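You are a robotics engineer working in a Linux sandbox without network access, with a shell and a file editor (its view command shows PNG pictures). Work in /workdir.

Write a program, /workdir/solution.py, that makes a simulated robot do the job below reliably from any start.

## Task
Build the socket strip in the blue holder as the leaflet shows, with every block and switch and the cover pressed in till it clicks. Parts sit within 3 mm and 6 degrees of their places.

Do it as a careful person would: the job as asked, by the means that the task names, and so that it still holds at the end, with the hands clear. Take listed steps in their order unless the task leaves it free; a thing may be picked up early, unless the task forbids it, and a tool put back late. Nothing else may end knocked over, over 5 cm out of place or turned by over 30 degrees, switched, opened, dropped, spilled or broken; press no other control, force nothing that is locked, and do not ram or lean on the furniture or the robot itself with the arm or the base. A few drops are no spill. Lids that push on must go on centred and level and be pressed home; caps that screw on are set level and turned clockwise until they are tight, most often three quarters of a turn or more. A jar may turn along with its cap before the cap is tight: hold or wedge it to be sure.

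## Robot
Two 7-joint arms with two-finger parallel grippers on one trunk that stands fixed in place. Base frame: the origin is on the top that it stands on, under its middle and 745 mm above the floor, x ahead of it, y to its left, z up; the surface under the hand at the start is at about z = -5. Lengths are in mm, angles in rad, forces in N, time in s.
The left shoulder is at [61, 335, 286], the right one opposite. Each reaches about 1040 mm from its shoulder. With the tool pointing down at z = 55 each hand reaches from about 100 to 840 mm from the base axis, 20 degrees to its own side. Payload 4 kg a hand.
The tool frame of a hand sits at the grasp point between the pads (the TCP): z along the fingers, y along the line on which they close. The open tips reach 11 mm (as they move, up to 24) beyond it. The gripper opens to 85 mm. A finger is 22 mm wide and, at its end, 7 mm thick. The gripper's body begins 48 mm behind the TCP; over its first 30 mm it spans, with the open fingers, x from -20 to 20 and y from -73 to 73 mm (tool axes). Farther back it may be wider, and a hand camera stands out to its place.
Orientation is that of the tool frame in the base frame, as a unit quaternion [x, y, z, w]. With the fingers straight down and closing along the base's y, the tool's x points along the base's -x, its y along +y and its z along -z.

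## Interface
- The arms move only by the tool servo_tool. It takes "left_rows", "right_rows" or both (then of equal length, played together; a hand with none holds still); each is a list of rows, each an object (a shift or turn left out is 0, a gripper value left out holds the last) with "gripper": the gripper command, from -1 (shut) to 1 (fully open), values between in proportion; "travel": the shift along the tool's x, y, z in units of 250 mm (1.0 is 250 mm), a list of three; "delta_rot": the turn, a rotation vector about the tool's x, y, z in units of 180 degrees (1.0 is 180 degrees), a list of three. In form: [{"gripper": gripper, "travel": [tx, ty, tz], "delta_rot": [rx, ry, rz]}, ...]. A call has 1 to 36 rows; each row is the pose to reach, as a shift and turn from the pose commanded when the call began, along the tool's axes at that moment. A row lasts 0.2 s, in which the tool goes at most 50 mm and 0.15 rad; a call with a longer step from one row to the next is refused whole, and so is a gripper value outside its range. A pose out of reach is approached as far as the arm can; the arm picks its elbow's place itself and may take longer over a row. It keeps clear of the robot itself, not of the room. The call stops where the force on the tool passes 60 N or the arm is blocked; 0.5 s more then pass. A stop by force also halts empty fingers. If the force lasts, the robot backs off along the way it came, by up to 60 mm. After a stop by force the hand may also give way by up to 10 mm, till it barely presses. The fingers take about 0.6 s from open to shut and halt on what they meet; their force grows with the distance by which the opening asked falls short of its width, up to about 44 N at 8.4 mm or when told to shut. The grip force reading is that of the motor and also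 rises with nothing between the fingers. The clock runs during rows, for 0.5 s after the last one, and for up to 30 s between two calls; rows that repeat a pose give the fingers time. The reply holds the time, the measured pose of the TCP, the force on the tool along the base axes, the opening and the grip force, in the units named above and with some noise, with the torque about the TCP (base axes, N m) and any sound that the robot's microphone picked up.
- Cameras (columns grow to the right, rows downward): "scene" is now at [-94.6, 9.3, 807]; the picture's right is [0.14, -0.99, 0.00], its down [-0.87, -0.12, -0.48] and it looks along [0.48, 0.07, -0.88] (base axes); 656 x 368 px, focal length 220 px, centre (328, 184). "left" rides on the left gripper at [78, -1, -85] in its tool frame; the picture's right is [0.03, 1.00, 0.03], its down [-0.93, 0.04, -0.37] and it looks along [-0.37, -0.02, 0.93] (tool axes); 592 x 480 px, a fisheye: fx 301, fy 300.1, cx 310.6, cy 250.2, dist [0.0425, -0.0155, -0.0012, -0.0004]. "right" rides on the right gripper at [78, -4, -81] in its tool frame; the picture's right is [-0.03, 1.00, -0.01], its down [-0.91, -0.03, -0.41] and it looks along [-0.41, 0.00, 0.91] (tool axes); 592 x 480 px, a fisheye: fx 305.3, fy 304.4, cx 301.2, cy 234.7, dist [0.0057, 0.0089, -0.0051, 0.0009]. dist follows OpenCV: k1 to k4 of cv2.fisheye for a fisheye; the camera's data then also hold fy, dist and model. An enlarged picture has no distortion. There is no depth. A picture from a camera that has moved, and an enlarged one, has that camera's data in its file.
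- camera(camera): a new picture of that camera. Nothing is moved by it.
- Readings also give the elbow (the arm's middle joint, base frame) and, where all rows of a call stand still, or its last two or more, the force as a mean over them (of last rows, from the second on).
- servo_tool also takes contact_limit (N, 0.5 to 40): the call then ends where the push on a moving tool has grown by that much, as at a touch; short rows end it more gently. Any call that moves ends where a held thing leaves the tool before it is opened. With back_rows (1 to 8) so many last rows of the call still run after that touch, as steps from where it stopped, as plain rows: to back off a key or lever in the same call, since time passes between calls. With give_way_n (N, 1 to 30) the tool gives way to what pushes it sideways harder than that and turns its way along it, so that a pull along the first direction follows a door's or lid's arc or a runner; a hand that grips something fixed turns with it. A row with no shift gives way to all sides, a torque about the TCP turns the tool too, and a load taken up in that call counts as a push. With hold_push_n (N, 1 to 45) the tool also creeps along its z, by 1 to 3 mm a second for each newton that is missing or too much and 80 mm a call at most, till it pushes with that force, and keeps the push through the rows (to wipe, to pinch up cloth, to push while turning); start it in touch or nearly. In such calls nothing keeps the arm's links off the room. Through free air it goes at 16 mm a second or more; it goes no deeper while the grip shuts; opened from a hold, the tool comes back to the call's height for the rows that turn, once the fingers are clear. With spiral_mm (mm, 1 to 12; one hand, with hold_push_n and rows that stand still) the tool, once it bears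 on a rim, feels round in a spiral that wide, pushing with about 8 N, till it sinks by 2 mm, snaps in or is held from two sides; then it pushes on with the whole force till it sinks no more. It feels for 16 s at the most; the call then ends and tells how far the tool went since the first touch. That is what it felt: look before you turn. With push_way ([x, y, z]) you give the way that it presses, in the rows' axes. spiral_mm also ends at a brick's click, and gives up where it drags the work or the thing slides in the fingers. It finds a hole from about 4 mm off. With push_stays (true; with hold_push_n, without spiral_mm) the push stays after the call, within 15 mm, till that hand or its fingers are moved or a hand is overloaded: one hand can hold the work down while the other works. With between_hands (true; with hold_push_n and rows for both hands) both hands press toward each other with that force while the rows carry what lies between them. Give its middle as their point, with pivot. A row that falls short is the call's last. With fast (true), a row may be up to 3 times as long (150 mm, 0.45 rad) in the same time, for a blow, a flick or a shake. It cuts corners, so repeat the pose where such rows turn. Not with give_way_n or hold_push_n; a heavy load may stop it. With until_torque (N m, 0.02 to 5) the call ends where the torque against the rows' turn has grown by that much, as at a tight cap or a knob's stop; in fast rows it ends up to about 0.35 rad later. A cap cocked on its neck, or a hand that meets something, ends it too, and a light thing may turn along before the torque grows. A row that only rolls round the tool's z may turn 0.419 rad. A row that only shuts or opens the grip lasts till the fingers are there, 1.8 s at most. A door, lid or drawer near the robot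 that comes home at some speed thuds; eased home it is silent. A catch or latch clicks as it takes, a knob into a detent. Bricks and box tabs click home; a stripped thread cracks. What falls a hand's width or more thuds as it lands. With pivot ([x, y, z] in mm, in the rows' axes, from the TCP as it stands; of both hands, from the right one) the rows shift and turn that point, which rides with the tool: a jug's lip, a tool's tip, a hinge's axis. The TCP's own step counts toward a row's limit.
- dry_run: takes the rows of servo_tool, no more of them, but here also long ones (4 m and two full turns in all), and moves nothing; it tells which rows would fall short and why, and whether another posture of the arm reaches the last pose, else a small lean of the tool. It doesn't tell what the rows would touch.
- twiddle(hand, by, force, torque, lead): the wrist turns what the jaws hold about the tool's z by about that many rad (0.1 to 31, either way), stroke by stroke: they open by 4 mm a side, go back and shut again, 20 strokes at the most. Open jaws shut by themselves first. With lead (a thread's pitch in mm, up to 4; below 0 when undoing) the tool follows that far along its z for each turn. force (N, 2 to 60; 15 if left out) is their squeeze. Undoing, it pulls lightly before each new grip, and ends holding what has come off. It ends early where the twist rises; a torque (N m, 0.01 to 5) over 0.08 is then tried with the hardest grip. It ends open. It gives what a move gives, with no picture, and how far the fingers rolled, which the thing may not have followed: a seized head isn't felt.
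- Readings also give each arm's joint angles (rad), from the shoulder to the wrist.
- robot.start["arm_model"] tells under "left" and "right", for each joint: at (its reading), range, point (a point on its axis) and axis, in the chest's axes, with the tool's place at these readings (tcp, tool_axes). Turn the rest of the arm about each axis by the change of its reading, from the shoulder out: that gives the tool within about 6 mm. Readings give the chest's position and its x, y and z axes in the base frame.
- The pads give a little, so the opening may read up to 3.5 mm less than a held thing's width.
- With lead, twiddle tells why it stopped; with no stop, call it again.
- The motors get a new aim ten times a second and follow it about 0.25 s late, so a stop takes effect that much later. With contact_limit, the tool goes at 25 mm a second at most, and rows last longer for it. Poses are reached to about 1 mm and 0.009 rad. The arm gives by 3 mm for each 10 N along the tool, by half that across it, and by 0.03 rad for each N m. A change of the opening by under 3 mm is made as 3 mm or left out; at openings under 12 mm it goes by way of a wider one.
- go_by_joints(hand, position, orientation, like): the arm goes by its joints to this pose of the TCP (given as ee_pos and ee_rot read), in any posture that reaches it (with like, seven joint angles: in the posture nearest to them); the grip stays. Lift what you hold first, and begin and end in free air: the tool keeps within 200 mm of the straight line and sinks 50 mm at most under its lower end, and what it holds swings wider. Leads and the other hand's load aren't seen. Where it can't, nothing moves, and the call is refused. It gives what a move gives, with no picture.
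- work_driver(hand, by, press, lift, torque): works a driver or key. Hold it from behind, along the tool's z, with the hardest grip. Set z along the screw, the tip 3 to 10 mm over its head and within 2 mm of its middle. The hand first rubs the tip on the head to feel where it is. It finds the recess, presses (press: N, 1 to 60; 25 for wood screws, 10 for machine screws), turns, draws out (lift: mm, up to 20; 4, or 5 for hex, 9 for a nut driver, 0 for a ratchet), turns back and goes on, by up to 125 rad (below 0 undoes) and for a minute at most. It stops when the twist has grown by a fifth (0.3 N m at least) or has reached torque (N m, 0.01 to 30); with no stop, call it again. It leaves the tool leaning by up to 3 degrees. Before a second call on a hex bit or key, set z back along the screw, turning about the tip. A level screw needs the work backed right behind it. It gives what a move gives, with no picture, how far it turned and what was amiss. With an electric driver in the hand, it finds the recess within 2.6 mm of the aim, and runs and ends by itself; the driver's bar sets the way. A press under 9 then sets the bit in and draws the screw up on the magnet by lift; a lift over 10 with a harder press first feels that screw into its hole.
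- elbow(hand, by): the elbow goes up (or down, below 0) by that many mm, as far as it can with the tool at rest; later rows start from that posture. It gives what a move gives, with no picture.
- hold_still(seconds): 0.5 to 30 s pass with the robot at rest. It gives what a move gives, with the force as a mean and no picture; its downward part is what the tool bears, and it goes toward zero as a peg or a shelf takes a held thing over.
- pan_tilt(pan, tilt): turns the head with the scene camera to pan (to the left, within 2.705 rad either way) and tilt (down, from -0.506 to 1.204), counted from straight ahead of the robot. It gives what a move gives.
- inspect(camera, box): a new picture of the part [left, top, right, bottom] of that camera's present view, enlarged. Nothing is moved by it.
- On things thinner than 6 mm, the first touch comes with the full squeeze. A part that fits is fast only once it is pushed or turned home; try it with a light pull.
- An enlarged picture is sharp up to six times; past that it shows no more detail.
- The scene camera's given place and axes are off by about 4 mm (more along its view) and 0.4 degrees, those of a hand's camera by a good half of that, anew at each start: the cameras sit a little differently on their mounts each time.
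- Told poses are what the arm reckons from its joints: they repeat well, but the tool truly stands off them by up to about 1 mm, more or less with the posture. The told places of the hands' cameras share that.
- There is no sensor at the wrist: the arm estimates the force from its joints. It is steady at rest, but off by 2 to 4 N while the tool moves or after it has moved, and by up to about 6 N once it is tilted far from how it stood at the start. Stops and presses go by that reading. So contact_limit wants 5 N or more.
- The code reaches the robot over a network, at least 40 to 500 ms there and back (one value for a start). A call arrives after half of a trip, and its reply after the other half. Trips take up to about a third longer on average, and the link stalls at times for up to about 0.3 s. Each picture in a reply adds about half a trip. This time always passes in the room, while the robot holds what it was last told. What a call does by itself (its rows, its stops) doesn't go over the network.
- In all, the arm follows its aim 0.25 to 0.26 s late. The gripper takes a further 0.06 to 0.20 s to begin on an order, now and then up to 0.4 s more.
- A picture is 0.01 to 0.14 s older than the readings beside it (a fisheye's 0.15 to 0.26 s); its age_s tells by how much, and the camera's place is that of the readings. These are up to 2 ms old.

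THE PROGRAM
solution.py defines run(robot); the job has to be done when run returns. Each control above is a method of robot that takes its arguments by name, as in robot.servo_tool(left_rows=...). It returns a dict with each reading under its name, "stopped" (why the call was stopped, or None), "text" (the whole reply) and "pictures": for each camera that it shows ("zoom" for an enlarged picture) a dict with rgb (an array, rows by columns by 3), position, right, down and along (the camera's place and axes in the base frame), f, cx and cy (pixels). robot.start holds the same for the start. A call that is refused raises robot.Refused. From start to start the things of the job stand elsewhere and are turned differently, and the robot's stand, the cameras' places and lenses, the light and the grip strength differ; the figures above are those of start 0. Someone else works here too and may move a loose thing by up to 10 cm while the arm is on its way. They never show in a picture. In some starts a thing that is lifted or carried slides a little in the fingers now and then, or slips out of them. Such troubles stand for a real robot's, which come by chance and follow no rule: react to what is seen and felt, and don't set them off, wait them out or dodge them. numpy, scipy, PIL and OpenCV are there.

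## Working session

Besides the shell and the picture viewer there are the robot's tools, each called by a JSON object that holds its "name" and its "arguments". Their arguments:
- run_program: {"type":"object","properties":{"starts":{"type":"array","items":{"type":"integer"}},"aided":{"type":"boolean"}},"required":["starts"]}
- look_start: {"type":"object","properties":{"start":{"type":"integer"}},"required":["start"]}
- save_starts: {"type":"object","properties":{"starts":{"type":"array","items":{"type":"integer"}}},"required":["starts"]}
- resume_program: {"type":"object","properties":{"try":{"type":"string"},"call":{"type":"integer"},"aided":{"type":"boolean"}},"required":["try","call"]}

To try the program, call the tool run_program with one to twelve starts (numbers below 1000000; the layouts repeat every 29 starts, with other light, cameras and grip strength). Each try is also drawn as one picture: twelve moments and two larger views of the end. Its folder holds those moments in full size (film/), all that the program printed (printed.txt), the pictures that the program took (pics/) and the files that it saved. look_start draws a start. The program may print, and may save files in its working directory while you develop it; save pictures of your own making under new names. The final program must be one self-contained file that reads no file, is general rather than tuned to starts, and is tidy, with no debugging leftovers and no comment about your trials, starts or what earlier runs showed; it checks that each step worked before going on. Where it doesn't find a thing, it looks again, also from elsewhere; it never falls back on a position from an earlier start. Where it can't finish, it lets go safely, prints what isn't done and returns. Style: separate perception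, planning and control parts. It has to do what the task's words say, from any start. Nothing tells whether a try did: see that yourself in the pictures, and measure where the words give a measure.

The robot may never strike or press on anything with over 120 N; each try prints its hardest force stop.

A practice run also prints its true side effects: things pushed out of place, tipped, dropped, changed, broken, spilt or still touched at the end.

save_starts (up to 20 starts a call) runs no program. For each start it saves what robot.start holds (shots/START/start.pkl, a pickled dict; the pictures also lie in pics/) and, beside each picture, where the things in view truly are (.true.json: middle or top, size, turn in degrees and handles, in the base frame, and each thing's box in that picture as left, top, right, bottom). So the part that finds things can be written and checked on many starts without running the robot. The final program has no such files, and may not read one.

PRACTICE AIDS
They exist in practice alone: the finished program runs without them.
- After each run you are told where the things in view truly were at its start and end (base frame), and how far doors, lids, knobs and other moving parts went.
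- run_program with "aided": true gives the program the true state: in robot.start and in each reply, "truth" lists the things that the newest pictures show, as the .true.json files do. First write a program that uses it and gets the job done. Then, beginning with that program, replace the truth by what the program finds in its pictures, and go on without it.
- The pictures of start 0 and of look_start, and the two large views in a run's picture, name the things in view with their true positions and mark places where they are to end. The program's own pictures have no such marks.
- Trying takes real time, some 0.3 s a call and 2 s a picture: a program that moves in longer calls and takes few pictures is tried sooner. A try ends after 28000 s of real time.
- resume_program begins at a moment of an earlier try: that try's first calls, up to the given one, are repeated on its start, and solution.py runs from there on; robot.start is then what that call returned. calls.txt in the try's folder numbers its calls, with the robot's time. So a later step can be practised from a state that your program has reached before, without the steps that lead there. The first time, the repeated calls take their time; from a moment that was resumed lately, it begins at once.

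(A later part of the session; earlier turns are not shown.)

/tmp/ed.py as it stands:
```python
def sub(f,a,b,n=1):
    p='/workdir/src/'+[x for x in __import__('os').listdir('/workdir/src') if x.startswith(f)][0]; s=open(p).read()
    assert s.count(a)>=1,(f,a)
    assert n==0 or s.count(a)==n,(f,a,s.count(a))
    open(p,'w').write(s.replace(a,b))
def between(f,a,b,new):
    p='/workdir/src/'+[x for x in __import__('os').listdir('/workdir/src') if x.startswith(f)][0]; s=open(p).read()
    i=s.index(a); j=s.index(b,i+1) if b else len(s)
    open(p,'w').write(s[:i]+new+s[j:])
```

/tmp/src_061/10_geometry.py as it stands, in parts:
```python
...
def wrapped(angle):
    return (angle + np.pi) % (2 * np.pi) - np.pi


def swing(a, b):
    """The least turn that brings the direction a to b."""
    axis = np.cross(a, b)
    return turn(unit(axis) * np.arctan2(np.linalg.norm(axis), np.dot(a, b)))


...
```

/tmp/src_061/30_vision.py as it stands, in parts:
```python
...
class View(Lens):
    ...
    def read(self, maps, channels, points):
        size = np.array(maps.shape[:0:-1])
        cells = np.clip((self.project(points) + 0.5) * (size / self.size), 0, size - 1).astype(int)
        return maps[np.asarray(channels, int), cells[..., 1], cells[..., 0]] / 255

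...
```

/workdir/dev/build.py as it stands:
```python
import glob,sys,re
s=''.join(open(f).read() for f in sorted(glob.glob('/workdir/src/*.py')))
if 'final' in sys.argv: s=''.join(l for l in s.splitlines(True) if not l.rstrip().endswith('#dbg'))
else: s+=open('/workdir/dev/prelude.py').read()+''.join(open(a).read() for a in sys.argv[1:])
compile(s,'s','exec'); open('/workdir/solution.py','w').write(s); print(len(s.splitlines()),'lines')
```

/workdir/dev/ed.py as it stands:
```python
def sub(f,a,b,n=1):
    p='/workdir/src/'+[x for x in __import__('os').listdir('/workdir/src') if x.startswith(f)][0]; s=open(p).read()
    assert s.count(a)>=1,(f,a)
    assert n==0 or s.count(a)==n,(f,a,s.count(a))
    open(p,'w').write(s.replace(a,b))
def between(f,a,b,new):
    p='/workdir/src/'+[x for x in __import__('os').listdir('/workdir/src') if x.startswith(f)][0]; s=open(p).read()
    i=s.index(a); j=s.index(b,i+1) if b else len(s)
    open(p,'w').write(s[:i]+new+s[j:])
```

```bash
cd /workdir && grep -rn "wrapped" dev/*.py | head -3; python - <<'EOF'
exec(open('/workdir/dev/ed.py').read())
between('10','def wrapped(angle):','def swing(a, b):','')
EOF
python dev/build.py final; python dev/lint.py | head -2 | cut -c1-100; python dev/build.py; rm -rf /tmp/src_062; cp -r src /tmp/src_062; df -h /workdir | tail -1; du -sh runs; cat dev/rep.sh; cat dev/prelude.py
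```

```text
2367 lines
never loaded: ['run']
longest 128 comments: ['# Geometry', '# Models: the robot', '# Models: the kit (nominal sizes in mm;
2431 lines
/dev/vda        252G   37G   45G  45% /
34G	runs
#!/bin/bash
# summary of a batch
for d in $(ls -d /workdir/runs/$1_start* | sort -V); do echo "== $(basename $d) $(tail -n1 $d/log.txt | cut -d']' -f1)] $(tail -n 2 $d/printed.txt | tr '\n' ' ' | cut -c1-110)"; grep -E "SETBACK|REFUSED|groped|EVENT.*stopped" $d/log.txt | sed 's/; the commanded.*//; s/servo_tool //' | cut -c1-${3:-130} | head -${2:-12}; done

import pickle, time, traceback, zlib
np.set_printoptions(precision=2, suppress=True, linewidth=200, legacy='1.25')
_T = [0.0, time.time(), 0, []]
def log(*a):
    with open('log.txt', 'a') as f:
        print(f'[{_T[0]:.0f} {time.time()-_T[1]:.0f} c{Spy.n}]', *[round(float(x), 2) if isinstance(x, (float, np.floating)) else x for x in a], file=f)
def _flat(o):
    if type(o).__name__ in ('View', 'Pose', 'Box', 'Edges', 'Shape', 'Thing'):
        d = {k: _flat(x) for k, x in o.__dict__.items() if k not in ('tones', 'bare', 'paints', 'slopes', 'softened')}
        if 'rgb' in d: d['rgb'] = d['rgb'].astype(np.uint8); d['depths'] = d['depths'].astype(np.float16)
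        return dict(d, __c=type(o).__name__)
    if type(o).__name__ == 'Bench':
        return dict(scale=o.scale, table_z=o.table_z, things=[(_flat(t.pose), _flat(t.seat), t.examined, t.entered, t.seated) for t in [o.leaflet] + o.kit])
    if isinstance(o, dict): return {k: _flat(x) for k, x in o.items()}
    if isinstance(o, (list, tuple)): return [_flat(x) for x in o]
    return o
def keep(name, views, extra):
    _T[2] += 1; log('keep', f'k{_T[2]:03d}{name}')
    pickle.dump(_flat(dict(views=views, extra=extra, truth=_T[3])), open(f'k{_T[2]:03d}{name}.pkl', 'wb'))
class Spy:
    n = 0
    def __init__(s, r): s.r = r; s.start = r.start; s.Refused = r.Refused
    def __getattr__(s, k):
        def f(**kw):
            try: r = getattr(s.r, k)(**kw)
            except s.r.Refused as e: log('REFUSED', k, e); raise
            Spy.n += 1; _T[0] = r.get('time', _T[0])
            if r.get('stopped') or r.get('heard'): log('EVENT', k, str(r.get('stopped'))[:150], r.get('heard'))
            if k == 'inspect' and r.get('truth'):
                _T[3] = r['truth']
            return r
        return f
```

```bash
cd /workdir && for b in 057 058 059 060 061; do rm -rf runs/${b}_start*/pics runs/${b}_start*/k*hold.pkl runs/${b}_start*/k*base.pkl; done; df -h /workdir | tail -1
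```

```text
/dev/vda        252G   36G   46G  44% /
```

{"name": "run_program", "arguments": {"starts": [152,153,154,155,156,157,158,159,160,161,163,164]}}

```text
start 152: the program ran to its end; ended at 1666 s after 1043 calls; force stops 0; side effects: none; picture: runs/062_start152/film.png
truly, at the start (base frame, mm): brass contact rail middle [318.0, 167.0, 11.0], turned -93.0 degrees; brass contact rail middle [350.0, 165.0, 11.0], turned -93.0 degrees; mains connector middle [442.0, -109.0, 8.0], turned -178.0 degrees; fuse carrier middle [473.0, 9.0, 4.0], turned 73.0 degrees; overload breaker middle [167.0, -31.0, 6.0], turned 22.0 degrees; pilot lamp middle [494.0, 133.0, 4.0], turned -92.0 degrees; red rocker switch middle [229.0, -252.0, 5.0], turned -122.0 degrees; outlet block middle [378.0, 372.0, 14.0], turned -108.0 degrees; yellow rocker switch middle [265.0, -79.0, 5.0], turned -18.0 degrees; outlet block middle [357.0, -174.0, 14.0], turned 105.0 degrees; green rocker switch middle [315.0, -66.0, 5.0], turned -56.0 degrees; outlet block middle [48.0, -152.0, 14.0], turned -109.0 degrees; blue rocker switch middle [147.0, -114.0, 5.0], turned 129.0 degrees; outlet block middle [349.0, -250.0, 14.0], turned -69.0 degrees; charger block middle [57.0, -244.0, 7.0], turned -69.0 degrees; socket strip cover middle [402.0, 152.0, 14.0], turned -91.0 degrees
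truly, at the end (base frame, mm): brass contact rail middle [268.0, 170.0, 15.0], turned -93.0 degrees; brass contact rail middle [227.0, 172.0, 15.0], turned -93.0 degrees; mains connector middle [256.0, 325.0, 21.0], turned 87.0 degrees; fuse carrier middle [255.0, 305.0, 21.0], turned 87.0 degrees; overload breaker middle [254.0, 287.0, 24.0], turned -93.0 degrees; pilot lamp middle [253.0, 268.0, 22.0], turned -92.0 degrees; red rocker switch middle [252.0, 251.0, 23.0], turned -93.0 degrees; outlet block middle [250.0, 222.0, 21.0], turned 88.0 degrees; yellow rocker switch middle [249.0, 193.0, 23.0], turned -93.0 degrees; outlet block middle [247.0, 164.0, 21.0], turned 87.0 degrees; green rocker switch middle [246.0, 135.0, 23.0], turned -93.0 degrees; outlet block middle [241.0, 47.0, 21.0], turned -93.0 degrees; blue rocker switch middle [243.0, 77.0, 23.0], turned 87.0 degrees; outlet block middle [244.0, 106.0, 21.0], turned -93.0 degrees; charger block middle [239.0, 16.0, 21.0], turned -93.0 degrees; socket strip cover middle [248.0, 171.0, 21.0], turned -93.0 degrees
The socket strip is built.

start 153: the program ran to its end; ended at 2231 s after 1220 calls; force stops 0; side effects: none; picture: runs/062_start153/film.png
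truly, at the start (base frame, mm): brass contact rail middle [299.0, 250.0, 7.0], turned -94.0 degrees; brass contact rail middle [331.0, 248.0, 7.0], turned -94.0 degrees; mains connector middle [157.0, -152.0, 4.0], turned 134.0 degrees; fuse carrier middle [80.0, -106.0, 0.0], turned -34.0 degrees; overload breaker middle [195.0, -43.0, 3.0], turned 22.0 degrees; pilot lamp middle [204.0, 34.0, 0.0], turned -23.0 degrees; red rocker switch middle [488.0, -170.0, 1.0], turned 26.0 degrees; outlet block middle [214.0, 492.0, 10.0], turned -115.0 degrees; yellow rocker switch middle [125.0, -250.0, 1.0], turned -94.0 degrees; outlet block middle [356.0, 10.0, 10.0], turned 55.0 degrees; green rocker switch middle [104.0, 48.0, 1.0], turned 101.0 degrees; outlet block middle [283.0, -14.0, 10.0], turned 178.0 degrees; blue rocker switch middle [310.0, -92.0, 1.0], turned 11.0 degrees; outlet block middle [284.0, -163.0, 10.0], turned 113.0 degrees; charger block middle [354.0, -189.0, 3.0], turned -123.0 degrees; socket strip cover middle [420.0, 235.0, 10.0], turned -98.0 degrees
truly, at the end (base frame, mm): brass contact rail middle [207.0, 257.0, 11.0], turned -94.0 degrees; brass contact rail middle [249.0, 255.0, 11.0], turned -94.0 degrees; mains connector middle [239.0, 411.0, 18.0], turned 86.0 degrees; fuse carrier middle [238.0, 390.0, 18.0], turned 86.0 degrees; overload breaker middle [236.0, 372.0, 19.0], turned -94.0 degrees; pilot lamp middle [235.0, 353.0, 18.0], turned 87.0 degrees; red rocker switch middle [234.0, 336.0, 19.0], turned -94.0 degrees; outlet block middle [228.0, 248.0, 18.0], turned -94.0 degrees; yellow rocker switch middle [230.0, 278.0, 19.0], turned 86.0 degrees; outlet block middle [232.0, 307.0, 18.0], turned 86.0 degrees;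 green rocker switch middle [226.0, 219.0, 19.0], turned -94.0 degrees; outlet block middle [219.0, 131.0, 18.0], turned -94.0 degrees; blue rocker switch middle [221.0, 160.0, 20.0], turned -94.0 degrees; outlet block middle [223.0, 190.0, 18.0], turned 86.0 degrees; charger block middle [217.0, 99.0, 18.0], turned 86.0 degrees; socket strip cover middle [228.0, 255.0, 17.0], turned -94.0 degrees
The socket strip is built.

start 154: the program ran to its end; ended at 1770 s after 985 calls; force stops 0; side effects: none; picture: runs/062_start154/film.png
truly, at the start (base frame, mm): brass contact rail middle [307.0, 239.0, 7.0], turned -84.0 degrees; brass contact rail middle [341.0, 243.0, 7.0], turned -84.0 degrees; mains connector middle [374.0, -10.0, 4.0], turned 154.0 degrees; fuse carrier middle [203.0, -43.0, -1.0], turned -124.0 degrees; overload breaker middle [72.0, -154.0, 2.0], turned -107.0 degrees; pilot lamp middle [154.0, 16.0, -1.0], turned 87.0 degrees; red rocker switch middle [264.0, -240.0, 1.0], turned 24.0 degrees; outlet block middle [312.0, 431.0, 10.0], turned 8.0 degrees; yellow rocker switch middle [262.0, -126.0, 1.0], turned -146.0 degrees; outlet block middle [461.0, -111.0, 10.0], turned 99.0 degrees; green rocker switch middle [437.0, 12.0, 1.0], turned -28.0 degrees; outlet block middle [398.0, -105.0, 10.0], turned 170.0 degrees; blue rocker switch middle [401.0, -175.0, 1.0], turned -122.0 degrees; outlet block middle [426.0, -233.0, 10.0], turned -23.0 degrees; charger block middle [322.0, -92.0, 3.0], turned 50.0 degrees; socket strip cover middle [422.0, 235.0, 10.0], turned -91.0 degrees
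truly, at the end (base frame, mm): brass contact rail middle [214.0, 229.0, 11.0], turned -84.0 degrees; brass contact rail middle [260.0, 233.0, 11.0], turned -84.0 degrees; mains connector middle [220.0, 399.0, 19.0], turned 96.0 degrees; fuse carrier middle [222.0, 377.0, 19.0], turned 96.0 degrees; red rocker switch middle [228.0, 319.0, 20.0], turned -84.0 degrees; outlet block middle [231.0, 287.0, 19.0], turned 96.0 degrees; yellow rocker switch middle [235.0, 255.0, 20.0], turned 96.0 degrees; outlet block middle [252.0, 96.0, 19.0], turned 96.0 degrees; green rocker switch middle [242.0, 192.0, 20.0], turned -84.0 degrees; outlet block middle [238.0, 223.0, 19.0], turned 96.0 degrees; blue rocker switch middle [249.0, 128.0, 20.0], turned 96.0 degrees; outlet block middle [245.0, 160.0, 19.0], turned -84.0 degrees; charger block middle [256.0, 62.0, 19.0], turned -84.0 degrees; socket strip cover middle [238.0, 231.0, 18.0], turned -84.0 degrees; green banded branch middle [346.0, -493.0, 35.0], turned 144.0 degrees; red glazed pot middle [300.0, -654.0, 16.0], turned -31.0 degrees
The socket strip is built.

start 155: the program ran to its end; ended at 1790 s after 1079 calls; force stops 0; side effects: none; picture: runs/062_start155/film.png
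truly, at the start (base frame, mm): brass contact rail middle [355.0, 378.0, 4.0], turned -95.0 degrees; brass contact rail middle [386.0, 375.0, 4.0], turned -95.0 degrees; mains connector middle [486.0, 607.0, 1.0], turned 168.0 degrees; fuse carrier middle [212.0, -124.0, -3.0], turned -5.0 degrees; overload breaker middle [352.0, 126.0, -1.0], turned 135.0 degrees; pilot lamp middle [318.0, 71.0, -3.0], turned -145.0 degrees; red rocker switch middle [283.0, 19.0, -2.0], turned -87.0 degrees; outlet block middle [394.0, 194.0, 7.0], turned -38.0 degrees; yellow rocker switch middle [260.0, 165.0, -2.0], turned -5.0 degrees; outlet block middle [228.0, 12.0, 7.0], turned -88.0 degrees; green rocker switch middle [204.0, 71.0, -2.0], turned 110.0 degrees; outlet block middle [141.0, -55.0, 7.0], turned -159.0 degrees; blue rocker switch middle [254.0, -74.0, -2.0], turned -121.0 degrees; outlet block middle [364.0, 31.0, 7.0], turned 48.0 degrees; charger block middle [400.0, 107.0, 0.0], turned -136.0 degrees; socket strip cover middle [478.0, 376.0, 6.0], turned -89.0 degrees
truly, at the end (base frame, mm): brass contact rail middle [304.0, 382.0, 8.0], turned -95.0 degrees; brass contact rail middle [263.0, 386.0, 8.0], turned -95.0 degrees; mains connector middle [297.0, 537.0, 14.0], turned -95.0 degrees; overload breaker middle [293.0, 499.0, 16.0], turned -95.0 degrees; pilot lamp middle [292.0, 481.0, 15.0], turned -94.0 degrees; red rocker switch middle [290.0, 464.0, 16.0], turned 85.0 degrees; outlet block middle [288.0, 435.0, 14.0], turned 85.0 degrees; yellow rocker switch middle [285.0, 406.0, 16.0], turned -95.0 degrees; outlet block middle [278.0, 319.0, 14.0], turned -95.0 degrees; green rocker switch middle [280.0, 348.0, 16.0], turned 85.0 degrees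; outlet block middle [273.0, 261.0, 14.0], turned -95.0 degrees; blue rocker switch middle [275.0, 290.0, 15.0], turned -95.0 degrees; outlet block middle [283.0, 377.0, 14.0], turned 85.0 degrees; charger block middle [270.0, 230.0, 14.0], turned 85.0 degrees; socket strip cover middle [283.0, 384.0, 14.0], turned -95.0 degrees; red glazed pot middle [250.0, -548.0, 13.0], turned -116.0 degrees
The socket strip is built.

start 156: the program ran to its end; ended at 2085 s after 1041 calls; force stops 0; side effects: none; picture: runs/062_start156/film.png
truly, at the start (base frame, mm): brass contact rail middle [340.0, 177.0, 7.0], turned -94.0 degrees; brass contact rail middle [374.0, 175.0, 7.0], turned -94.0 degrees; mains connector middle [171.0, -45.0, 4.0], turned -57.0 degrees; fuse carrier middle [403.0, -27.0, -1.0], turned 93.0 degrees; overload breaker middle [174.0, -355.0, 2.0], turned 21.0 degrees; pilot lamp middle [401.0, -102.0, -1.0], turned -87.0 degrees; red rocker switch middle [378.0, -228.0, 0.0], turned 92.0 degrees; outlet block middle [343.0, 382.0, 10.0], turned 100.0 degrees; yellow rocker switch middle [354.0, -316.0, 0.0], turned -50.0 degrees; outlet block middle [229.0, -114.0, 10.0], turned -150.0 degrees; green rocker switch middle [553.0, -265.0, 0.0], turned -15.0 degrees; outlet block middle [429.0, -203.0, 10.0], turned 163.0 degrees; blue rocker switch middle [512.0, -340.0, 0.0], turned -23.0 degrees; outlet block middle [67.0, -122.0, 10.0], turned 22.0 degrees; charger block middle [225.0, -270.0, 3.0], turned 89.0 degrees; socket strip cover middle [460.0, 230.0, 9.0], turned -93.0 degrees
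truly, at the end (base frame, mm): brass contact rail middle [293.0, 180.0, 11.0], turned -94.0 degrees; brass contact rail middle [248.0, 183.0, 11.0], turned -94.0 degrees; mains connector middle [280.0, 348.0, 18.0], turned 86.0 degrees; fuse carrier middle [279.0, 326.0, 18.0], turned 87.0 degrees; overload breaker middle [278.0, 306.0, 19.0], turned -93.0 degrees; pilot lamp middle [277.0, 286.0, 18.0], turned -93.0 degrees; red rocker switch middle [275.0, 268.0, 19.0], turned 86.0 degrees; outlet block middle [262.0, 48.0, 18.0], turned 86.0 degrees; yellow rocker switch middle [271.0, 205.0, 19.0], turned -94.0 degrees; outlet block middle [273.0, 237.0, 18.0], turned 86.0 degrees; green rocker switch middle [268.0, 142.0, 19.0], turned 87.0 degrees; outlet block middle [266.0, 111.0, 18.0], turned 86.0 degrees; blue rocker switch middle [264.0, 79.0, 19.0], turned 86.0 degrees; outlet block middle [270.0, 174.0, 18.0], turned 87.0 degrees; charger block middle [260.0, 14.0, 18.0], turned -94.0 degrees; socket strip cover middle [270.0, 181.0, 17.0], turned -94.0 degrees
The socket strip is built.

start 157: the program ran to its end; ended at 2301 s after 1066 calls; force stops 0; side effects: none; picture: runs/062_start157/film.png
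truly, at the start (base frame, mm): brass contact rail middle [331.0, 282.0, 7.0], turned -88.0 degrees; brass contact rail middle [364.0, 284.0, 7.0], turned -88.0 degrees; mains connector middle [333.0, 453.0, 4.0], turned -176.0 degrees; fuse carrier middle [316.0, -37.0, -1.0], turned 83.0 degrees; overload breaker middle [130.0, 69.0, 2.0], turned -57.0 degrees; pilot lamp middle [488.0, -168.0, -1.0], turned 6.0 degrees; red rocker switch middle [214.0, -164.0, 1.0], turned 177.0 degrees; outlet block middle [481.0, -21.0, 10.0], turned -121.0 degrees; yellow rocker switch middle [292.0, -110.0, 1.0], turned -158.0 degrees; outlet block middle [63.0, 136.0, 10.0], turned 5.0 degrees; green rocker switch middle [307.0, 26.0, 1.0], turned 44.0 degrees; outlet block middle [489.0, -97.0, 10.0], turned 2.0 degrees; blue rocker switch middle [438.0, 61.0, 1.0], turned 11.0 degrees; outlet block middle [224.0, -11.0, 10.0], turned 167.0 degrees; charger block middle [125.0, -134.0, 3.0], turned 74.0 degrees; socket strip cover middle [465.0, 280.0, 9.0], turned -84.0 degrees
truly, at the end (base frame, mm): brass contact rail middle [239.0, 278.0, 11.0], turned -88.0 degrees; brass contact rail middle [282.0, 279.0, 11.0], turned -88.0 degrees; mains connector middle [254.0, 439.0, 18.0], turned 92.0 degrees; fuse carrier middle [255.0, 418.0, 18.0], turned 92.0 degrees; overload breaker middle [256.0, 399.0, 19.0], turned -87.0 degrees; pilot lamp middle [257.0, 380.0, 18.0], turned 93.0 degrees; red rocker switch middle [257.0, 363.0, 19.0], turned 92.0 degrees; outlet block middle [266.0, 150.0, 18.0], turned -88.0 degrees; yellow rocker switch middle [260.0, 302.0, 19.0], turned 92.0 degrees; outlet block middle [261.0, 272.0, 18.0], turned -87.0 degrees; green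 rocker switch middle [262.0, 241.0, 19.0], turned 92.0 degrees; outlet block middle [263.0, 211.0, 18.0], turned 92.0 degrees; blue rocker switch middle [264.0, 180.0, 20.0], turned -88.0 degrees; outlet block middle [259.0, 332.0, 18.0], turned -88.0 degrees; charger block middle [267.0, 118.0, 18.0], turned 93.0 degrees; socket strip cover middle [261.0, 279.0, 17.0], turned -88.0 degrees
The socket strip is built.

start 158: the program ran to its end; ended at 1949 s after 1174 calls; force stops 0; side effects: none; picture: runs/062_start158/film.png
truly, at the start (base frame, mm): brass contact rail middle [316.0, 246.0, 6.0], turned -96.0 degrees; brass contact rail middle [351.0, 242.0, 6.0], turned -96.0 degrees; mains connector middle [236.0, -38.0, 3.0], turned 150.0 degrees; fuse carrier middle [236.0, -96.0, -2.0], turned 19.0 degrees; overload breaker middle [378.0, 448.0, 1.0], turned -100.0 degrees; pilot lamp middle [482.0, 228.0, -2.0], turned 89.0 degrees; red rocker switch middle [376.0, -55.0, -1.0], turned 15.0 degrees; outlet block middle [327.0, 69.0, 9.0], turned -101.0 degrees; yellow rocker switch middle [453.0, 15.0, -1.0], turned 84.0 degrees; outlet block middle [88.0, 38.0, 9.0], turned 176.0 degrees; green rocker switch middle [463.0, -73.0, -1.0], turned -44.0 degrees; outlet block middle [123.0, 109.0, 9.0], turned 36.0 degrees; blue rocker switch middle [40.0, -117.0, -1.0], turned -114.0 degrees; outlet block middle [447.0, -217.0, 9.0], turned 144.0 degrees; charger block middle [155.0, -18.0, 2.0], turned 169.0 degrees; socket strip cover middle [412.0, 236.0, 8.0], turned -96.0 degrees
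truly, at the end (base frame, mm): brass contact rail middle [225.0, 255.0, 10.0], turned -96.0 degrees; brass contact rail middle [269.0, 251.0, 10.0], turned -96.0 degrees; mains connector middle [263.0, 417.0, 17.0], turned -96.0 degrees; fuse carrier middle [261.0, 396.0, 18.0], turned 84.0 degrees; overload breaker middle [259.0, 376.0, 18.0], turned 84.0 degrees; pilot lamp middle [257.0, 356.0, 17.0], turned -96.0 degrees; red rocker switch middle [255.0, 338.0, 18.0], turned -95.0 degrees; outlet block middle [233.0, 120.0, 17.0], turned -96.0 degrees; yellow rocker switch middle [249.0, 276.0, 20.0], turned 84.0 degrees; outlet block middle [240.0, 182.0, 17.0], turned 84.0 degrees; green rocker switch middle [243.0, 213.0, 18.0], turned 84.0 degrees; outlet block middle [252.0, 307.0, 17.0], turned 84.0 degrees; blue rocker switch middle [237.0, 151.0, 18.0], turned 84.0 degrees; outlet block middle [246.0, 244.0, 17.0], turned 84.0 degrees; charger block middle [230.0, 86.0, 17.0], turned -96.0 degrees; socket strip cover middle [247.0, 252.0, 16.0], turned -96.0 degrees
The socket strip is built.

start 159: the program ran to its end; ended at 1884 s after 1073 calls; force stops 0; side effects: none; picture: runs/062_start159/film.png
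truly, at the start (base frame, mm): brass contact rail middle [301.0, 225.0, 8.0], turned -91.0 degrees; brass contact rail middle [333.0, 224.0, 8.0], turned -91.0 degrees; mains connector middle [598.0, -175.0, 5.0], turned 179.0 degrees; fuse carrier middle [89.0, -18.0, 0.0], turned -42.0 degrees; overload breaker middle [379.0, -205.0, 3.0], turned -23.0 degrees; pilot lamp middle [168.0, -108.0, 0.0], turned -54.0 degrees; red rocker switch middle [168.0, -256.0, 1.0], turned -96.0 degrees; outlet block middle [361.0, 446.0, 11.0], turned -43.0 degrees; yellow rocker switch middle [258.0, -73.0, 1.0], turned 40.0 degrees; outlet block middle [94.0, -112.0, 11.0], turned 99.0 degrees; green rocker switch middle [192.0, 3.0, 1.0], turned 150.0 degrees; outlet block middle [291.0, -155.0, 11.0], turned 149.0 degrees; blue rocker switch middle [515.0, -203.0, 1.0], turned 53.0 degrees; outlet block middle [95.0, 50.0, 11.0], turned -30.0 degrees; charger block middle [367.0, -270.0, 4.0], turned 69.0 degrees; socket strip cover middle [406.0, 191.0, 10.0], turned -99.0 degrees
truly, at the end (base frame, mm): brass contact rail middle [208.0, 227.0, 12.0], turned -91.0 degrees; brass contact rail middle [251.0, 227.0, 12.0], turned -91.0 degrees; mains connector middle [233.0, 386.0, 18.0], turned -91.0 degrees; fuse carrier middle [233.0, 365.0, 18.0], turned 89.0 degrees; overload breaker middle [232.0, 346.0, 20.0], turned -91.0 degrees; pilot lamp middle [232.0, 327.0, 18.0], turned 89.0 degrees; red rocker switch middle [232.0, 310.0, 20.0], turned -91.0 degrees; outlet block middle [231.0, 280.0, 18.0], turned 89.0 degrees; yellow rocker switch middle [231.0, 250.0, 20.0], turned -92.0 degrees; outlet block middle [230.0, 220.0, 18.0], turned 89.0 degrees; green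 rocker switch middle [229.0, 190.0, 20.0], turned -91.0 degrees; outlet block middle [229.0, 160.0, 18.0], turned 88.0 degrees; blue rocker switch middle [228.0, 130.0, 20.0], turned -91.0 degrees; outlet block middle [227.0, 100.0, 18.0], turned -91.0 degrees; charger block middle [227.0, 67.0, 18.0], turned -91.0 degrees; socket strip cover middle [230.0, 227.0, 18.0], turned -91.0 degrees
The socket strip is built.

start 160: the program ran to its end; ended at 1837 s after 1124 calls; force stops 0; side effects: none; picture: runs/062_start160/film.png
truly, at the start (base frame, mm): brass contact rail middle [303.0, 218.0, 13.0], turned -89.0 degrees; brass contact rail middle [335.0, 219.0, 13.0], turned -89.0 degrees; mains connector middle [320.0, 428.0, 10.0], turned -6.0 degrees; fuse carrier middle [224.0, -225.0, 5.0], turned 121.0 degrees; overload breaker middle [483.0, -296.0, 8.0], turned 54.0 degrees; pilot lamp middle [314.0, -114.0, 5.0], turned -146.0 degrees; red rocker switch middle [77.0, -89.0, 7.0], turned 118.0 degrees; outlet block middle [112.0, 103.0, 15.0], turned -43.0 degrees; yellow rocker switch middle [115.0, -7.0, 7.0], turned 163.0 degrees; outlet block middle [414.0, 0.0, 15.0], turned 123.0 degrees; green rocker switch middle [352.0, 40.0, 7.0], turned 90.0 degrees; outlet block middle [394.0, -229.0, 15.0], turned 15.0 degrees; blue rocker switch middle [143.0, -329.0, 7.0], turned -66.0 degrees; outlet block middle [263.0, -147.0, 15.0], turned -4.0 degrees; charger block middle [285.0, -246.0, 9.0], turned -102.0 degrees; socket strip cover middle [405.0, 232.0, 15.0], turned 98.0 degrees
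truly, at the end (base frame, mm): brass contact rail middle [211.0, 217.0, 16.0], turned -88.0 degrees; brass contact rail middle [253.0, 218.0, 16.0], turned -88.0 degrees; mains connector middle [228.0, 372.0, 23.0], turned 92.0 degrees; fuse carrier middle [228.0, 351.0, 23.0], turned -89.0 degrees; overload breaker middle [229.0, 333.0, 24.0], turned -88.0 degrees; pilot lamp middle [229.0, 315.0, 23.0], turned -89.0 degrees; red rocker switch middle [230.0, 298.0, 24.0], turned 91.0 degrees; outlet block middle [235.0, 93.0, 23.0], turned -89.0 degrees; yellow rocker switch middle [231.0, 239.0, 24.0], turned 91.0 degrees; outlet block middle [232.0, 210.0, 23.0], turned 91.0 degrees; green rocker switch middle [233.0, 180.0, 24.0], turned -88.0 degrees; outlet block middle [234.0, 151.0, 23.0], turned 91.0 degrees; blue rocker switch middle [235.0, 122.0, 25.0], turned -89.0 degrees; outlet block middle [230.0, 268.0, 23.0], turned 91.0 degrees; charger block middle [236.0, 61.0, 23.0], turned -89.0 degrees; socket strip cover middle [232.0, 217.0, 23.0], turned -88.0 degrees
The socket strip is built.

start 161: the program ran to its end; ended at 2176 s after 1306 calls; force stops 0; side effects: none; picture: runs/062_start161/film.png
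truly, at the start (base frame, mm): brass contact rail middle [300.0, 255.0, 6.0], turned -96.0 degrees; brass contact rail middle [334.0, 252.0, 6.0], turned -96.0 degrees; mains connector middle [390.0, -124.0, 3.0], turned 52.0 degrees; fuse carrier middle [233.0, -10.0, -2.0], turned -134.0 degrees; overload breaker middle [29.0, -176.0, 1.0], turned 106.0 degrees; pilot lamp middle [122.0, -128.0, -2.0], turned -53.0 degrees; red rocker switch middle [210.0, -91.0, -1.0], turned 9.0 degrees; outlet block middle [337.0, 468.0, 9.0], turned -130.0 degrees; yellow rocker switch middle [425.0, 28.0, -1.0], turned 2.0 degrees; outlet block middle [387.0, -345.0, 9.0], turned 132.0 degrees; green rocker switch middle [137.0, 1.0, -1.0], turned -174.0 degrees; outlet block middle [338.0, 17.0, 9.0], turned -46.0 degrees; blue rocker switch middle [50.0, -86.0, -1.0], turned -133.0 degrees; outlet block middle [344.0, -188.0, 9.0], turned 58.0 degrees; charger block middle [177.0, -238.0, 2.0], turned -91.0 degrees; socket strip cover middle [442.0, 243.0, 8.0], turned -102.0 degrees
truly, at the end (base frame, mm): brass contact rail middle [252.0, 259.0, 10.0], turned 84.0 degrees; brass contact rail middle [208.0, 265.0, 10.0], turned -96.0 degrees; mains connector middle [247.0, 427.0, 17.0], turned 84.0 degrees; fuse carrier middle [245.0, 405.0, 17.0], turned 84.0 degrees; overload breaker middle [243.0, 386.0, 19.0], turned 84.0 degrees; pilot lamp middle [241.0, 366.0, 17.0], turned 84.0 degrees; red rocker switch middle [239.0, 348.0, 18.0], turned -96.0 degrees; outlet block middle [230.0, 254.0, 17.0], turned -96.0 degrees; yellow rocker switch middle [233.0, 285.0, 18.0], turned -96.0 degrees; outlet block middle [223.0, 191.0, 17.0], turned -96.0 degrees;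 green rocker switch middle [226.0, 222.0, 20.0], turned -96.0 degrees; outlet block middle [236.0, 317.0, 17.0], turned -96.0 degrees; blue rocker switch middle [220.0, 160.0, 19.0], turned -96.0 degrees; outlet block middle [217.0, 129.0, 17.0], turned 84.0 degrees; charger block middle [213.0, 95.0, 17.0], turned -96.0 degrees; socket strip cover middle [230.0, 262.0, 16.0], turned -96.0 degrees
The socket strip is built.

start 163: the program ran to its end; ended at 1687 s after 1029 calls; force stops 0; side effects: none; picture: runs/062_start163/film.png
truly, at the start (base frame, mm): brass contact rail middle [363.0, 250.0, 6.0], turned -96.0 degrees; brass contact rail middle [398.0, 247.0, 6.0], turned -96.0 degrees; mains connector middle [337.0, 24.0, 3.0], turned -75.0 degrees; fuse carrier middle [196.0, -74.0, -2.0], turned 27.0 degrees; overload breaker middle [158.0, -193.0, 1.0], turned -90.0 degrees; pilot lamp middle [138.0, -113.0, -2.0], turned -119.0 degrees; red rocker switch middle [449.0, 14.0, 0.0], turned 132.0 degrees; outlet block middle [549.0, 471.0, 9.0], turned -175.0 degrees; yellow rocker switch middle [111.0, 119.0, 0.0], turned 94.0 degrees; outlet block middle [384.0, -25.0, 9.0], turned 157.0 degrees; green rocker switch middle [279.0, -43.0, 0.0], turned -114.0 degrees; outlet block middle [440.0, -82.0, 9.0], turned 91.0 degrees; blue rocker switch middle [93.0, 48.0, 0.0], turned 83.0 degrees; outlet block middle [325.0, -188.0, 9.0], turned -33.0 degrees; charger block middle [167.0, 123.0, 2.0], turned -177.0 degrees; socket strip cover middle [467.0, 252.0, 9.0], turned -91.0 degrees
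truly, at the end (base frame, mm): brass contact rail middle [271.0, 258.0, 10.0], turned -96.0 degrees; brass contact rail middle [316.0, 254.0, 10.0], turned -96.0 degrees; mains connector middle [310.0, 425.0, 18.0], turned -96.0 degrees; fuse carrier middle [308.0, 403.0, 18.0], turned -95.0 degrees; overload breaker middle [306.0, 383.0, 19.0], turned -96.0 degrees; pilot lamp middle [304.0, 363.0, 18.0], turned 85.0 degrees; red rocker switch middle [302.0, 344.0, 19.0], turned -96.0 degrees; outlet block middle [280.0, 122.0, 18.0], turned 84.0 degrees; yellow rocker switch middle [296.0, 280.0, 20.0], turned 85.0 degrees; outlet block middle [286.0, 185.0, 18.0], turned 84.0 degrees; green rocker switch middle [290.0, 217.0, 19.0], turned 84.0 degrees; outlet block middle [299.0, 312.0, 18.0], turned 84.0 degrees; blue rocker switch middle [283.0, 153.0, 19.0], turned 85.0 degrees; outlet block middle [293.0, 249.0, 18.0], turned 84.0 degrees; charger block middle [277.0, 87.0, 18.0], turned 85.0 degrees; socket strip cover middle [294.0, 256.0, 17.0], turned -96.0 degrees
The socket strip is built.

start 164: the program ran to its end; ended at 1858 s after 1059 calls; force stops 0; side effects: none; picture: runs/062_start164/film.png
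truly, at the start (base frame, mm): brass contact rail middle [346.0, 222.0, 9.0], turned -93.0 degrees; brass contact rail middle [381.0, 220.0, 9.0], turned -93.0 degrees; mains connector middle [421.0, -35.0, 6.0], turned 18.0 degrees; fuse carrier middle [355.0, -56.0, 1.0], turned 76.0 degrees; overload breaker middle [334.0, -147.0, 4.0], turned 28.0 degrees; pilot lamp middle [112.0, -98.0, 1.0], turned 97.0 degrees; red rocker switch middle [440.0, -89.0, 3.0], turned -149.0 degrees; outlet block middle [421.0, 471.0, 12.0], turned -41.0 degrees; yellow rocker switch middle [432.0, -160.0, 3.0], turned -160.0 degrees; outlet block middle [99.0, 74.0, 12.0], turned 25.0 degrees; green rocker switch middle [132.0, -269.0, 3.0], turned -131.0 degrees; outlet block middle [554.0, -283.0, 12.0], turned -74.0 degrees; blue rocker switch middle [242.0, -83.0, 3.0], turned -77.0 degrees; outlet block middle [486.0, -298.0, 12.0], turned 97.0 degrees; charger block middle [381.0, -122.0, 5.0], turned -76.0 degrees; socket strip cover middle [448.0, 223.0, 12.0], turned -100.0 degrees
truly, at the end (base frame, mm): brass contact rail middle [254.0, 227.0, 14.0], turned -93.0 degrees; brass contact rail middle [299.0, 225.0, 14.0], turned -93.0 degrees; mains connector middle [286.0, 395.0, 21.0], turned 87.0 degrees; fuse carrier middle [284.0, 373.0, 21.0], turned -93.0 degrees; overload breaker middle [283.0, 352.0, 22.0], turned -93.0 degrees; pilot lamp middle [282.0, 332.0, 21.0], turned -93.0 degrees; red rocker switch middle [281.0, 314.0, 22.0], turned -93.0 degrees; outlet block middle [269.0, 91.0, 21.0], turned -93.0 degrees; yellow rocker switch middle [278.0, 250.0, 22.0], turned -93.0 degrees; outlet block middle [279.0, 282.0, 21.0], turned 87.0 degrees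; green rocker switch middle [274.0, 186.0, 22.0], turned -93.0 degrees; outlet block middle [276.0, 218.0, 21.0], turned -93.0 degrees; blue rocker switch middle [271.0, 122.0, 22.0], turned 87.0 degrees; outlet block middle [273.0, 154.0, 21.0], turned 87.0 degrees; charger block middle [267.0, 56.0, 21.0], turned 86.0 degrees; socket strip cover middle [276.0, 226.0, 20.0], turned -93.0 degrees
The socket strip is built.
```

```bash
cd /workdir; for d in $(ls -d runs/062_start*); do echo -n "$(basename $d) snaps $(grep -c "EVENT.*snap" $d/log.txt) thuds $(grep -c "EVENT.*thud" $d/log.txt); "; done; echo; bash dev/rep.sh 062 8 110
```

```text
062_start152 snaps 14 thuds 0; 062_start153 snaps 14 thuds 0; 062_start154 snaps 14 thuds 0; 062_start155 snaps 14 thuds 0; 062_start156 snaps 14 thuds 0; 062_start157 snaps 14 thuds 0; 062_start158 snaps 14 thuds 0; 062_start159 snaps 14 thuds 0; 062_start160 snaps 14 thuds 0; 062_start161 snaps 14 thuds 0; 062_start163 snaps 14 thuds 0; 062_start164 snaps 14 thuds 0; 
== 062_start152 [1660 1631 c1041] The socket strip is built. 
[514 581 c304] EVENT stopped in row 2 (right hand): it sank and bears again, or is held from two sides
[514 581 c304] groped [-0.89 -2.17 -1.64] True
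[695 739 c414] REFUSED go_by_joints it found no way there; nothing moved
[718 769 c425] EVENT stopped in row 2 (left hand): it sank and bears again, or is held from two sides
[718 769 c425] groped [-0.92 -3.87 -1.19] True
== 062_start153 [2224 1979 c1219] The socket strip is built. 
[463 519 c258] SETBACK the fingers missed the fuse
[693 708 c361] EVENT stopped in row 2 (left hand): it sank and bears again, or is held from two sides
[693 708 c361] groped [-2.57  0.2   3.84] False
[765 769 c396] EVENT go_by_joints stopped (left hand): the held thing left the tool
[767 770 c398] SETBACK the left arm fell short: stopped (left hand): the held thing left the tool
[1054 998 c544] EVENT stopped in row 2 (right hand): it sank and bears again, or is held from two sides
[1054 998 c544] groped [ 0.44 -0.34 -0.07] True
[1832 1666 c994] EVENT go_by_joints stopped (left hand): the held thing left the tool
== 062_start154 [1764 1662 c984] The socket strip is built. 
[510 562 c277] EVENT stopped in row 2 (right hand): it sank and bears again, or is held from two sides
[510 562 c277] groped [0.12 0.17 0.07] True
[806 817 c433] EVENT stopped in row 2 (right hand): it sank and bears again, or is held from two sides
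[806 817 c433] groped [-0.35 -0.36  1.27] True
[1763 1661 c983] EVENT stopped in row 4 (left hand): the held thing left the tool
== 062_start155 [1786 1688 c1076] The socket strip is built. 
[426 490 c255] REFUSED go_by_joints it found no way there; nothing moved
[492 556 c289] EVENT stopped in row 2 (left hand): it sank and bears again, or is held from two sides
[492 556 c289] groped [ 0.24 -1.94 -0.8 ] True
[760 798 c441] groped [-1.01  0.44  6.02] False
[974 1000 c582] EVENT go_by_joints stopped (left hand): the held thing left the tool
[976 1001 c584] SETBACK the left arm fell short: stopped (left hand): the held thing left the tool
[1580 1494 c935] REFUSED go_by_joints it found no way there; nothing moved
== 062_start156 [2078 1971 c1038] The socket strip is built. 
[610 650 c293] REFUSED go_by_joints it found no way there; nothing moved
[646 689 c307] EVENT stopped in row 2 (left hand): it sank and bears again, or is held from two sides
[646 689 c307] groped [-2.24  0.19  1.11] True
[899 904 c437] REFUSED go_by_joints it found no way there; nothing moved
[931 939 c448] EVENT stopped in row 2 (left hand): it sank and bears again, or is held from two sides
[931 939 c448] groped [-1.06 -1.73 -1.15] True
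== 062_start157 [2294 2004 c1064] The socket strip is built. 
[605 601 c270] REFUSED go_by_joints it found no way there; nothing moved
[640 640 c284] EVENT stopped in row 2 (left hand): it sank and bears again, or is held from two sides
[640 640 c284] groped [-1.94  0.02  0.57] True
[886 860 c401] EVENT stopped in row 2 (right hand): it sank and bears again, or is held from two sides
[886 860 c401] groped [-0.57  0.39 -0.45] True
[1462 1362 c675] EVENT go_by_joints stopped (left hand): the held thing left the tool
[1465 1364 c677] SETBACK the left arm fell short: stopped (left hand): the held thing left the tool
[2002 1765 c913] EVENT stopped in row 2 (left hand): it sank and bears again, or is held from two sides
== 062_start158 [1941 1801 c1170] The socket strip is built. 
[436 514 c264] REFUSED go_by_joints it found no way there; nothing moved
[461 542 c275] EVENT stopped in row 2 (left hand): it sank and bears again, or is held from two sides
[461 542 c275] groped [-1.91  1.06  1.82] True
[694 755 c420] EVENT stopped in row 2 (right hand): it sank and bears again, or is held from two sides
[694 755 c420] groped [-0.22 -1.68 -0.51] True
[848 903 c522] SETBACK the fingers missed the outlet
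[1227 1216 c751] SETBACK no room to put the yellow switch in
[1352 1301 c808] SETBACK no room to put the yellow switch in
== 062_start159 [1876 1787 c1070] The socket strip is built. 
[532 584 c287] REFUSED go_by_joints it found no way there; nothing moved
[607 652 c322] EVENT stopped in row 2 (right hand): it sank and bears again, or is held from two sides
[607 652 c322] groped [-0.47 -0.86 -0.39] True
[835 847 c448] EVENT stopped in row 2 (right hand): it sank and bears again, or is held from two sides
[835 847 c448] groped [-0.53 -0.94 -0.38] True
[1440 1400 c808] REFUSED go_by_joints it found no way there; nothing moved
== 062_start160 [1831 1836 c1119] The socket strip is built. 
[531 604 c320] EVENT stopped in row 2 (right hand): it sank and bears again, or is held from two sides
[531 604 c320] groped [-0.6  -4.34  0.21] True
[770 838 c469] EVENT stopped in row 2 (right hand): it sank and bears again, or is held from two sides
[770 838 c469] groped [-0.06 -2.1   0.39] True
[1332 1367 c822] REFUSED go_by_joints it found no way there; nothing moved
[1422 1450 c883] REFUSED go_by_joints it found no way there; nothing moved
[1427 1451 c884] REFUSED go_by_joints it found no way there; nothing moved
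[1428 1452 c885] REFUSED go_by_joints it found no way there; nothing moved
== 062_start161 [2170 2018 c1304] The socket strip is built. 
[227 320 c129] EVENT stopped in row 4 (right hand): the held thing left the tool
[230 321 c132] SETBACK the right arm fell short: stopped in row 4 (right hand): the held thing left the tool
[353 421 c194] EVENT stopped in row 2 (left hand): it sank and bears again, or is held from two sides
[353 421 c194] groped [ 0.17  0.62 -0.5 ] False
[569 607 c336] EVENT stopped in row 2 (left hand): it sank and bears again, or is held from two sides
[569 607 c336] groped [-0.25  0.73  0.33] True
[631 659 c375] EVENT go_by_joints stopped (left hand): the held thing left the tool
[634 662 c378] SETBACK the left arm fell short: stopped (left hand): the held thing left the tool
== 062_start163 [1682 1670 c1028] The socket strip is built. 
[482 548 c273] EVENT stopped in row 2 (left hand): it sank and bears again, or is held from two sides
[482 548 c273] groped [ 0.81 -0.95  0.06] True
[770 817 c429] EVENT stopped in row 2 (right hand): it sank and bears again, or is held from two sides
[770 817 c429] groped [ 0.01 -0.08 -0.24] True
== 062_start164 [1852 1779 c1058] The socket strip is built. 
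[194 282 c89] EVENT stopped in row 2 (left hand): it sank and bears again, or is held from two sides
[194 282 c89] groped [ 0.22  0.53 -1.27] False
[307 386 c169] SETBACK the fingers missed the mains
[632 662 c338] EVENT stopped in row 2 (left hand): it sank and bears again, or is held from two sides
[632 662 c338] groped [ 0.12 -0.65  0.13] True
[851 869 c468] EVENT stopped in row 2 (right hand): it sank and bears again, or is held from two sides
[851 869 c468] groped [ 0.49 -1.22 -0.03] True
```

View /workdir/runs/062_start161/film.png

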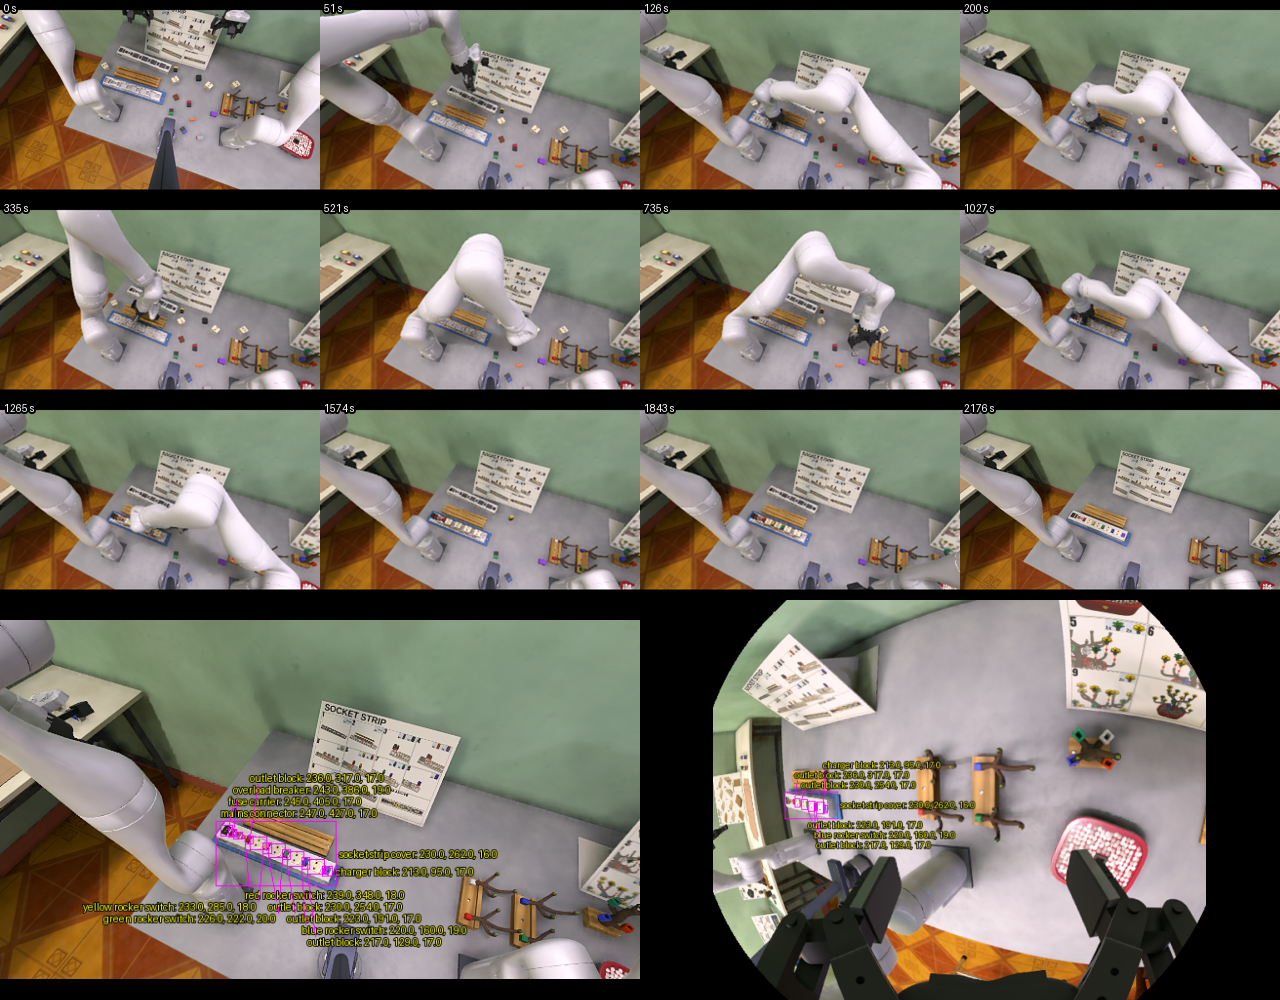

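```bash
cd /workdir && python dev/build.py final && python dev/lint.py | head -1 && cp solution.py /tmp/solution_063.py && md5sum solution.py
```

```text
2367 lines
never loaded: ['run']
baf7249fac3d14cbbdab7859e3ad521c  solution.py
```

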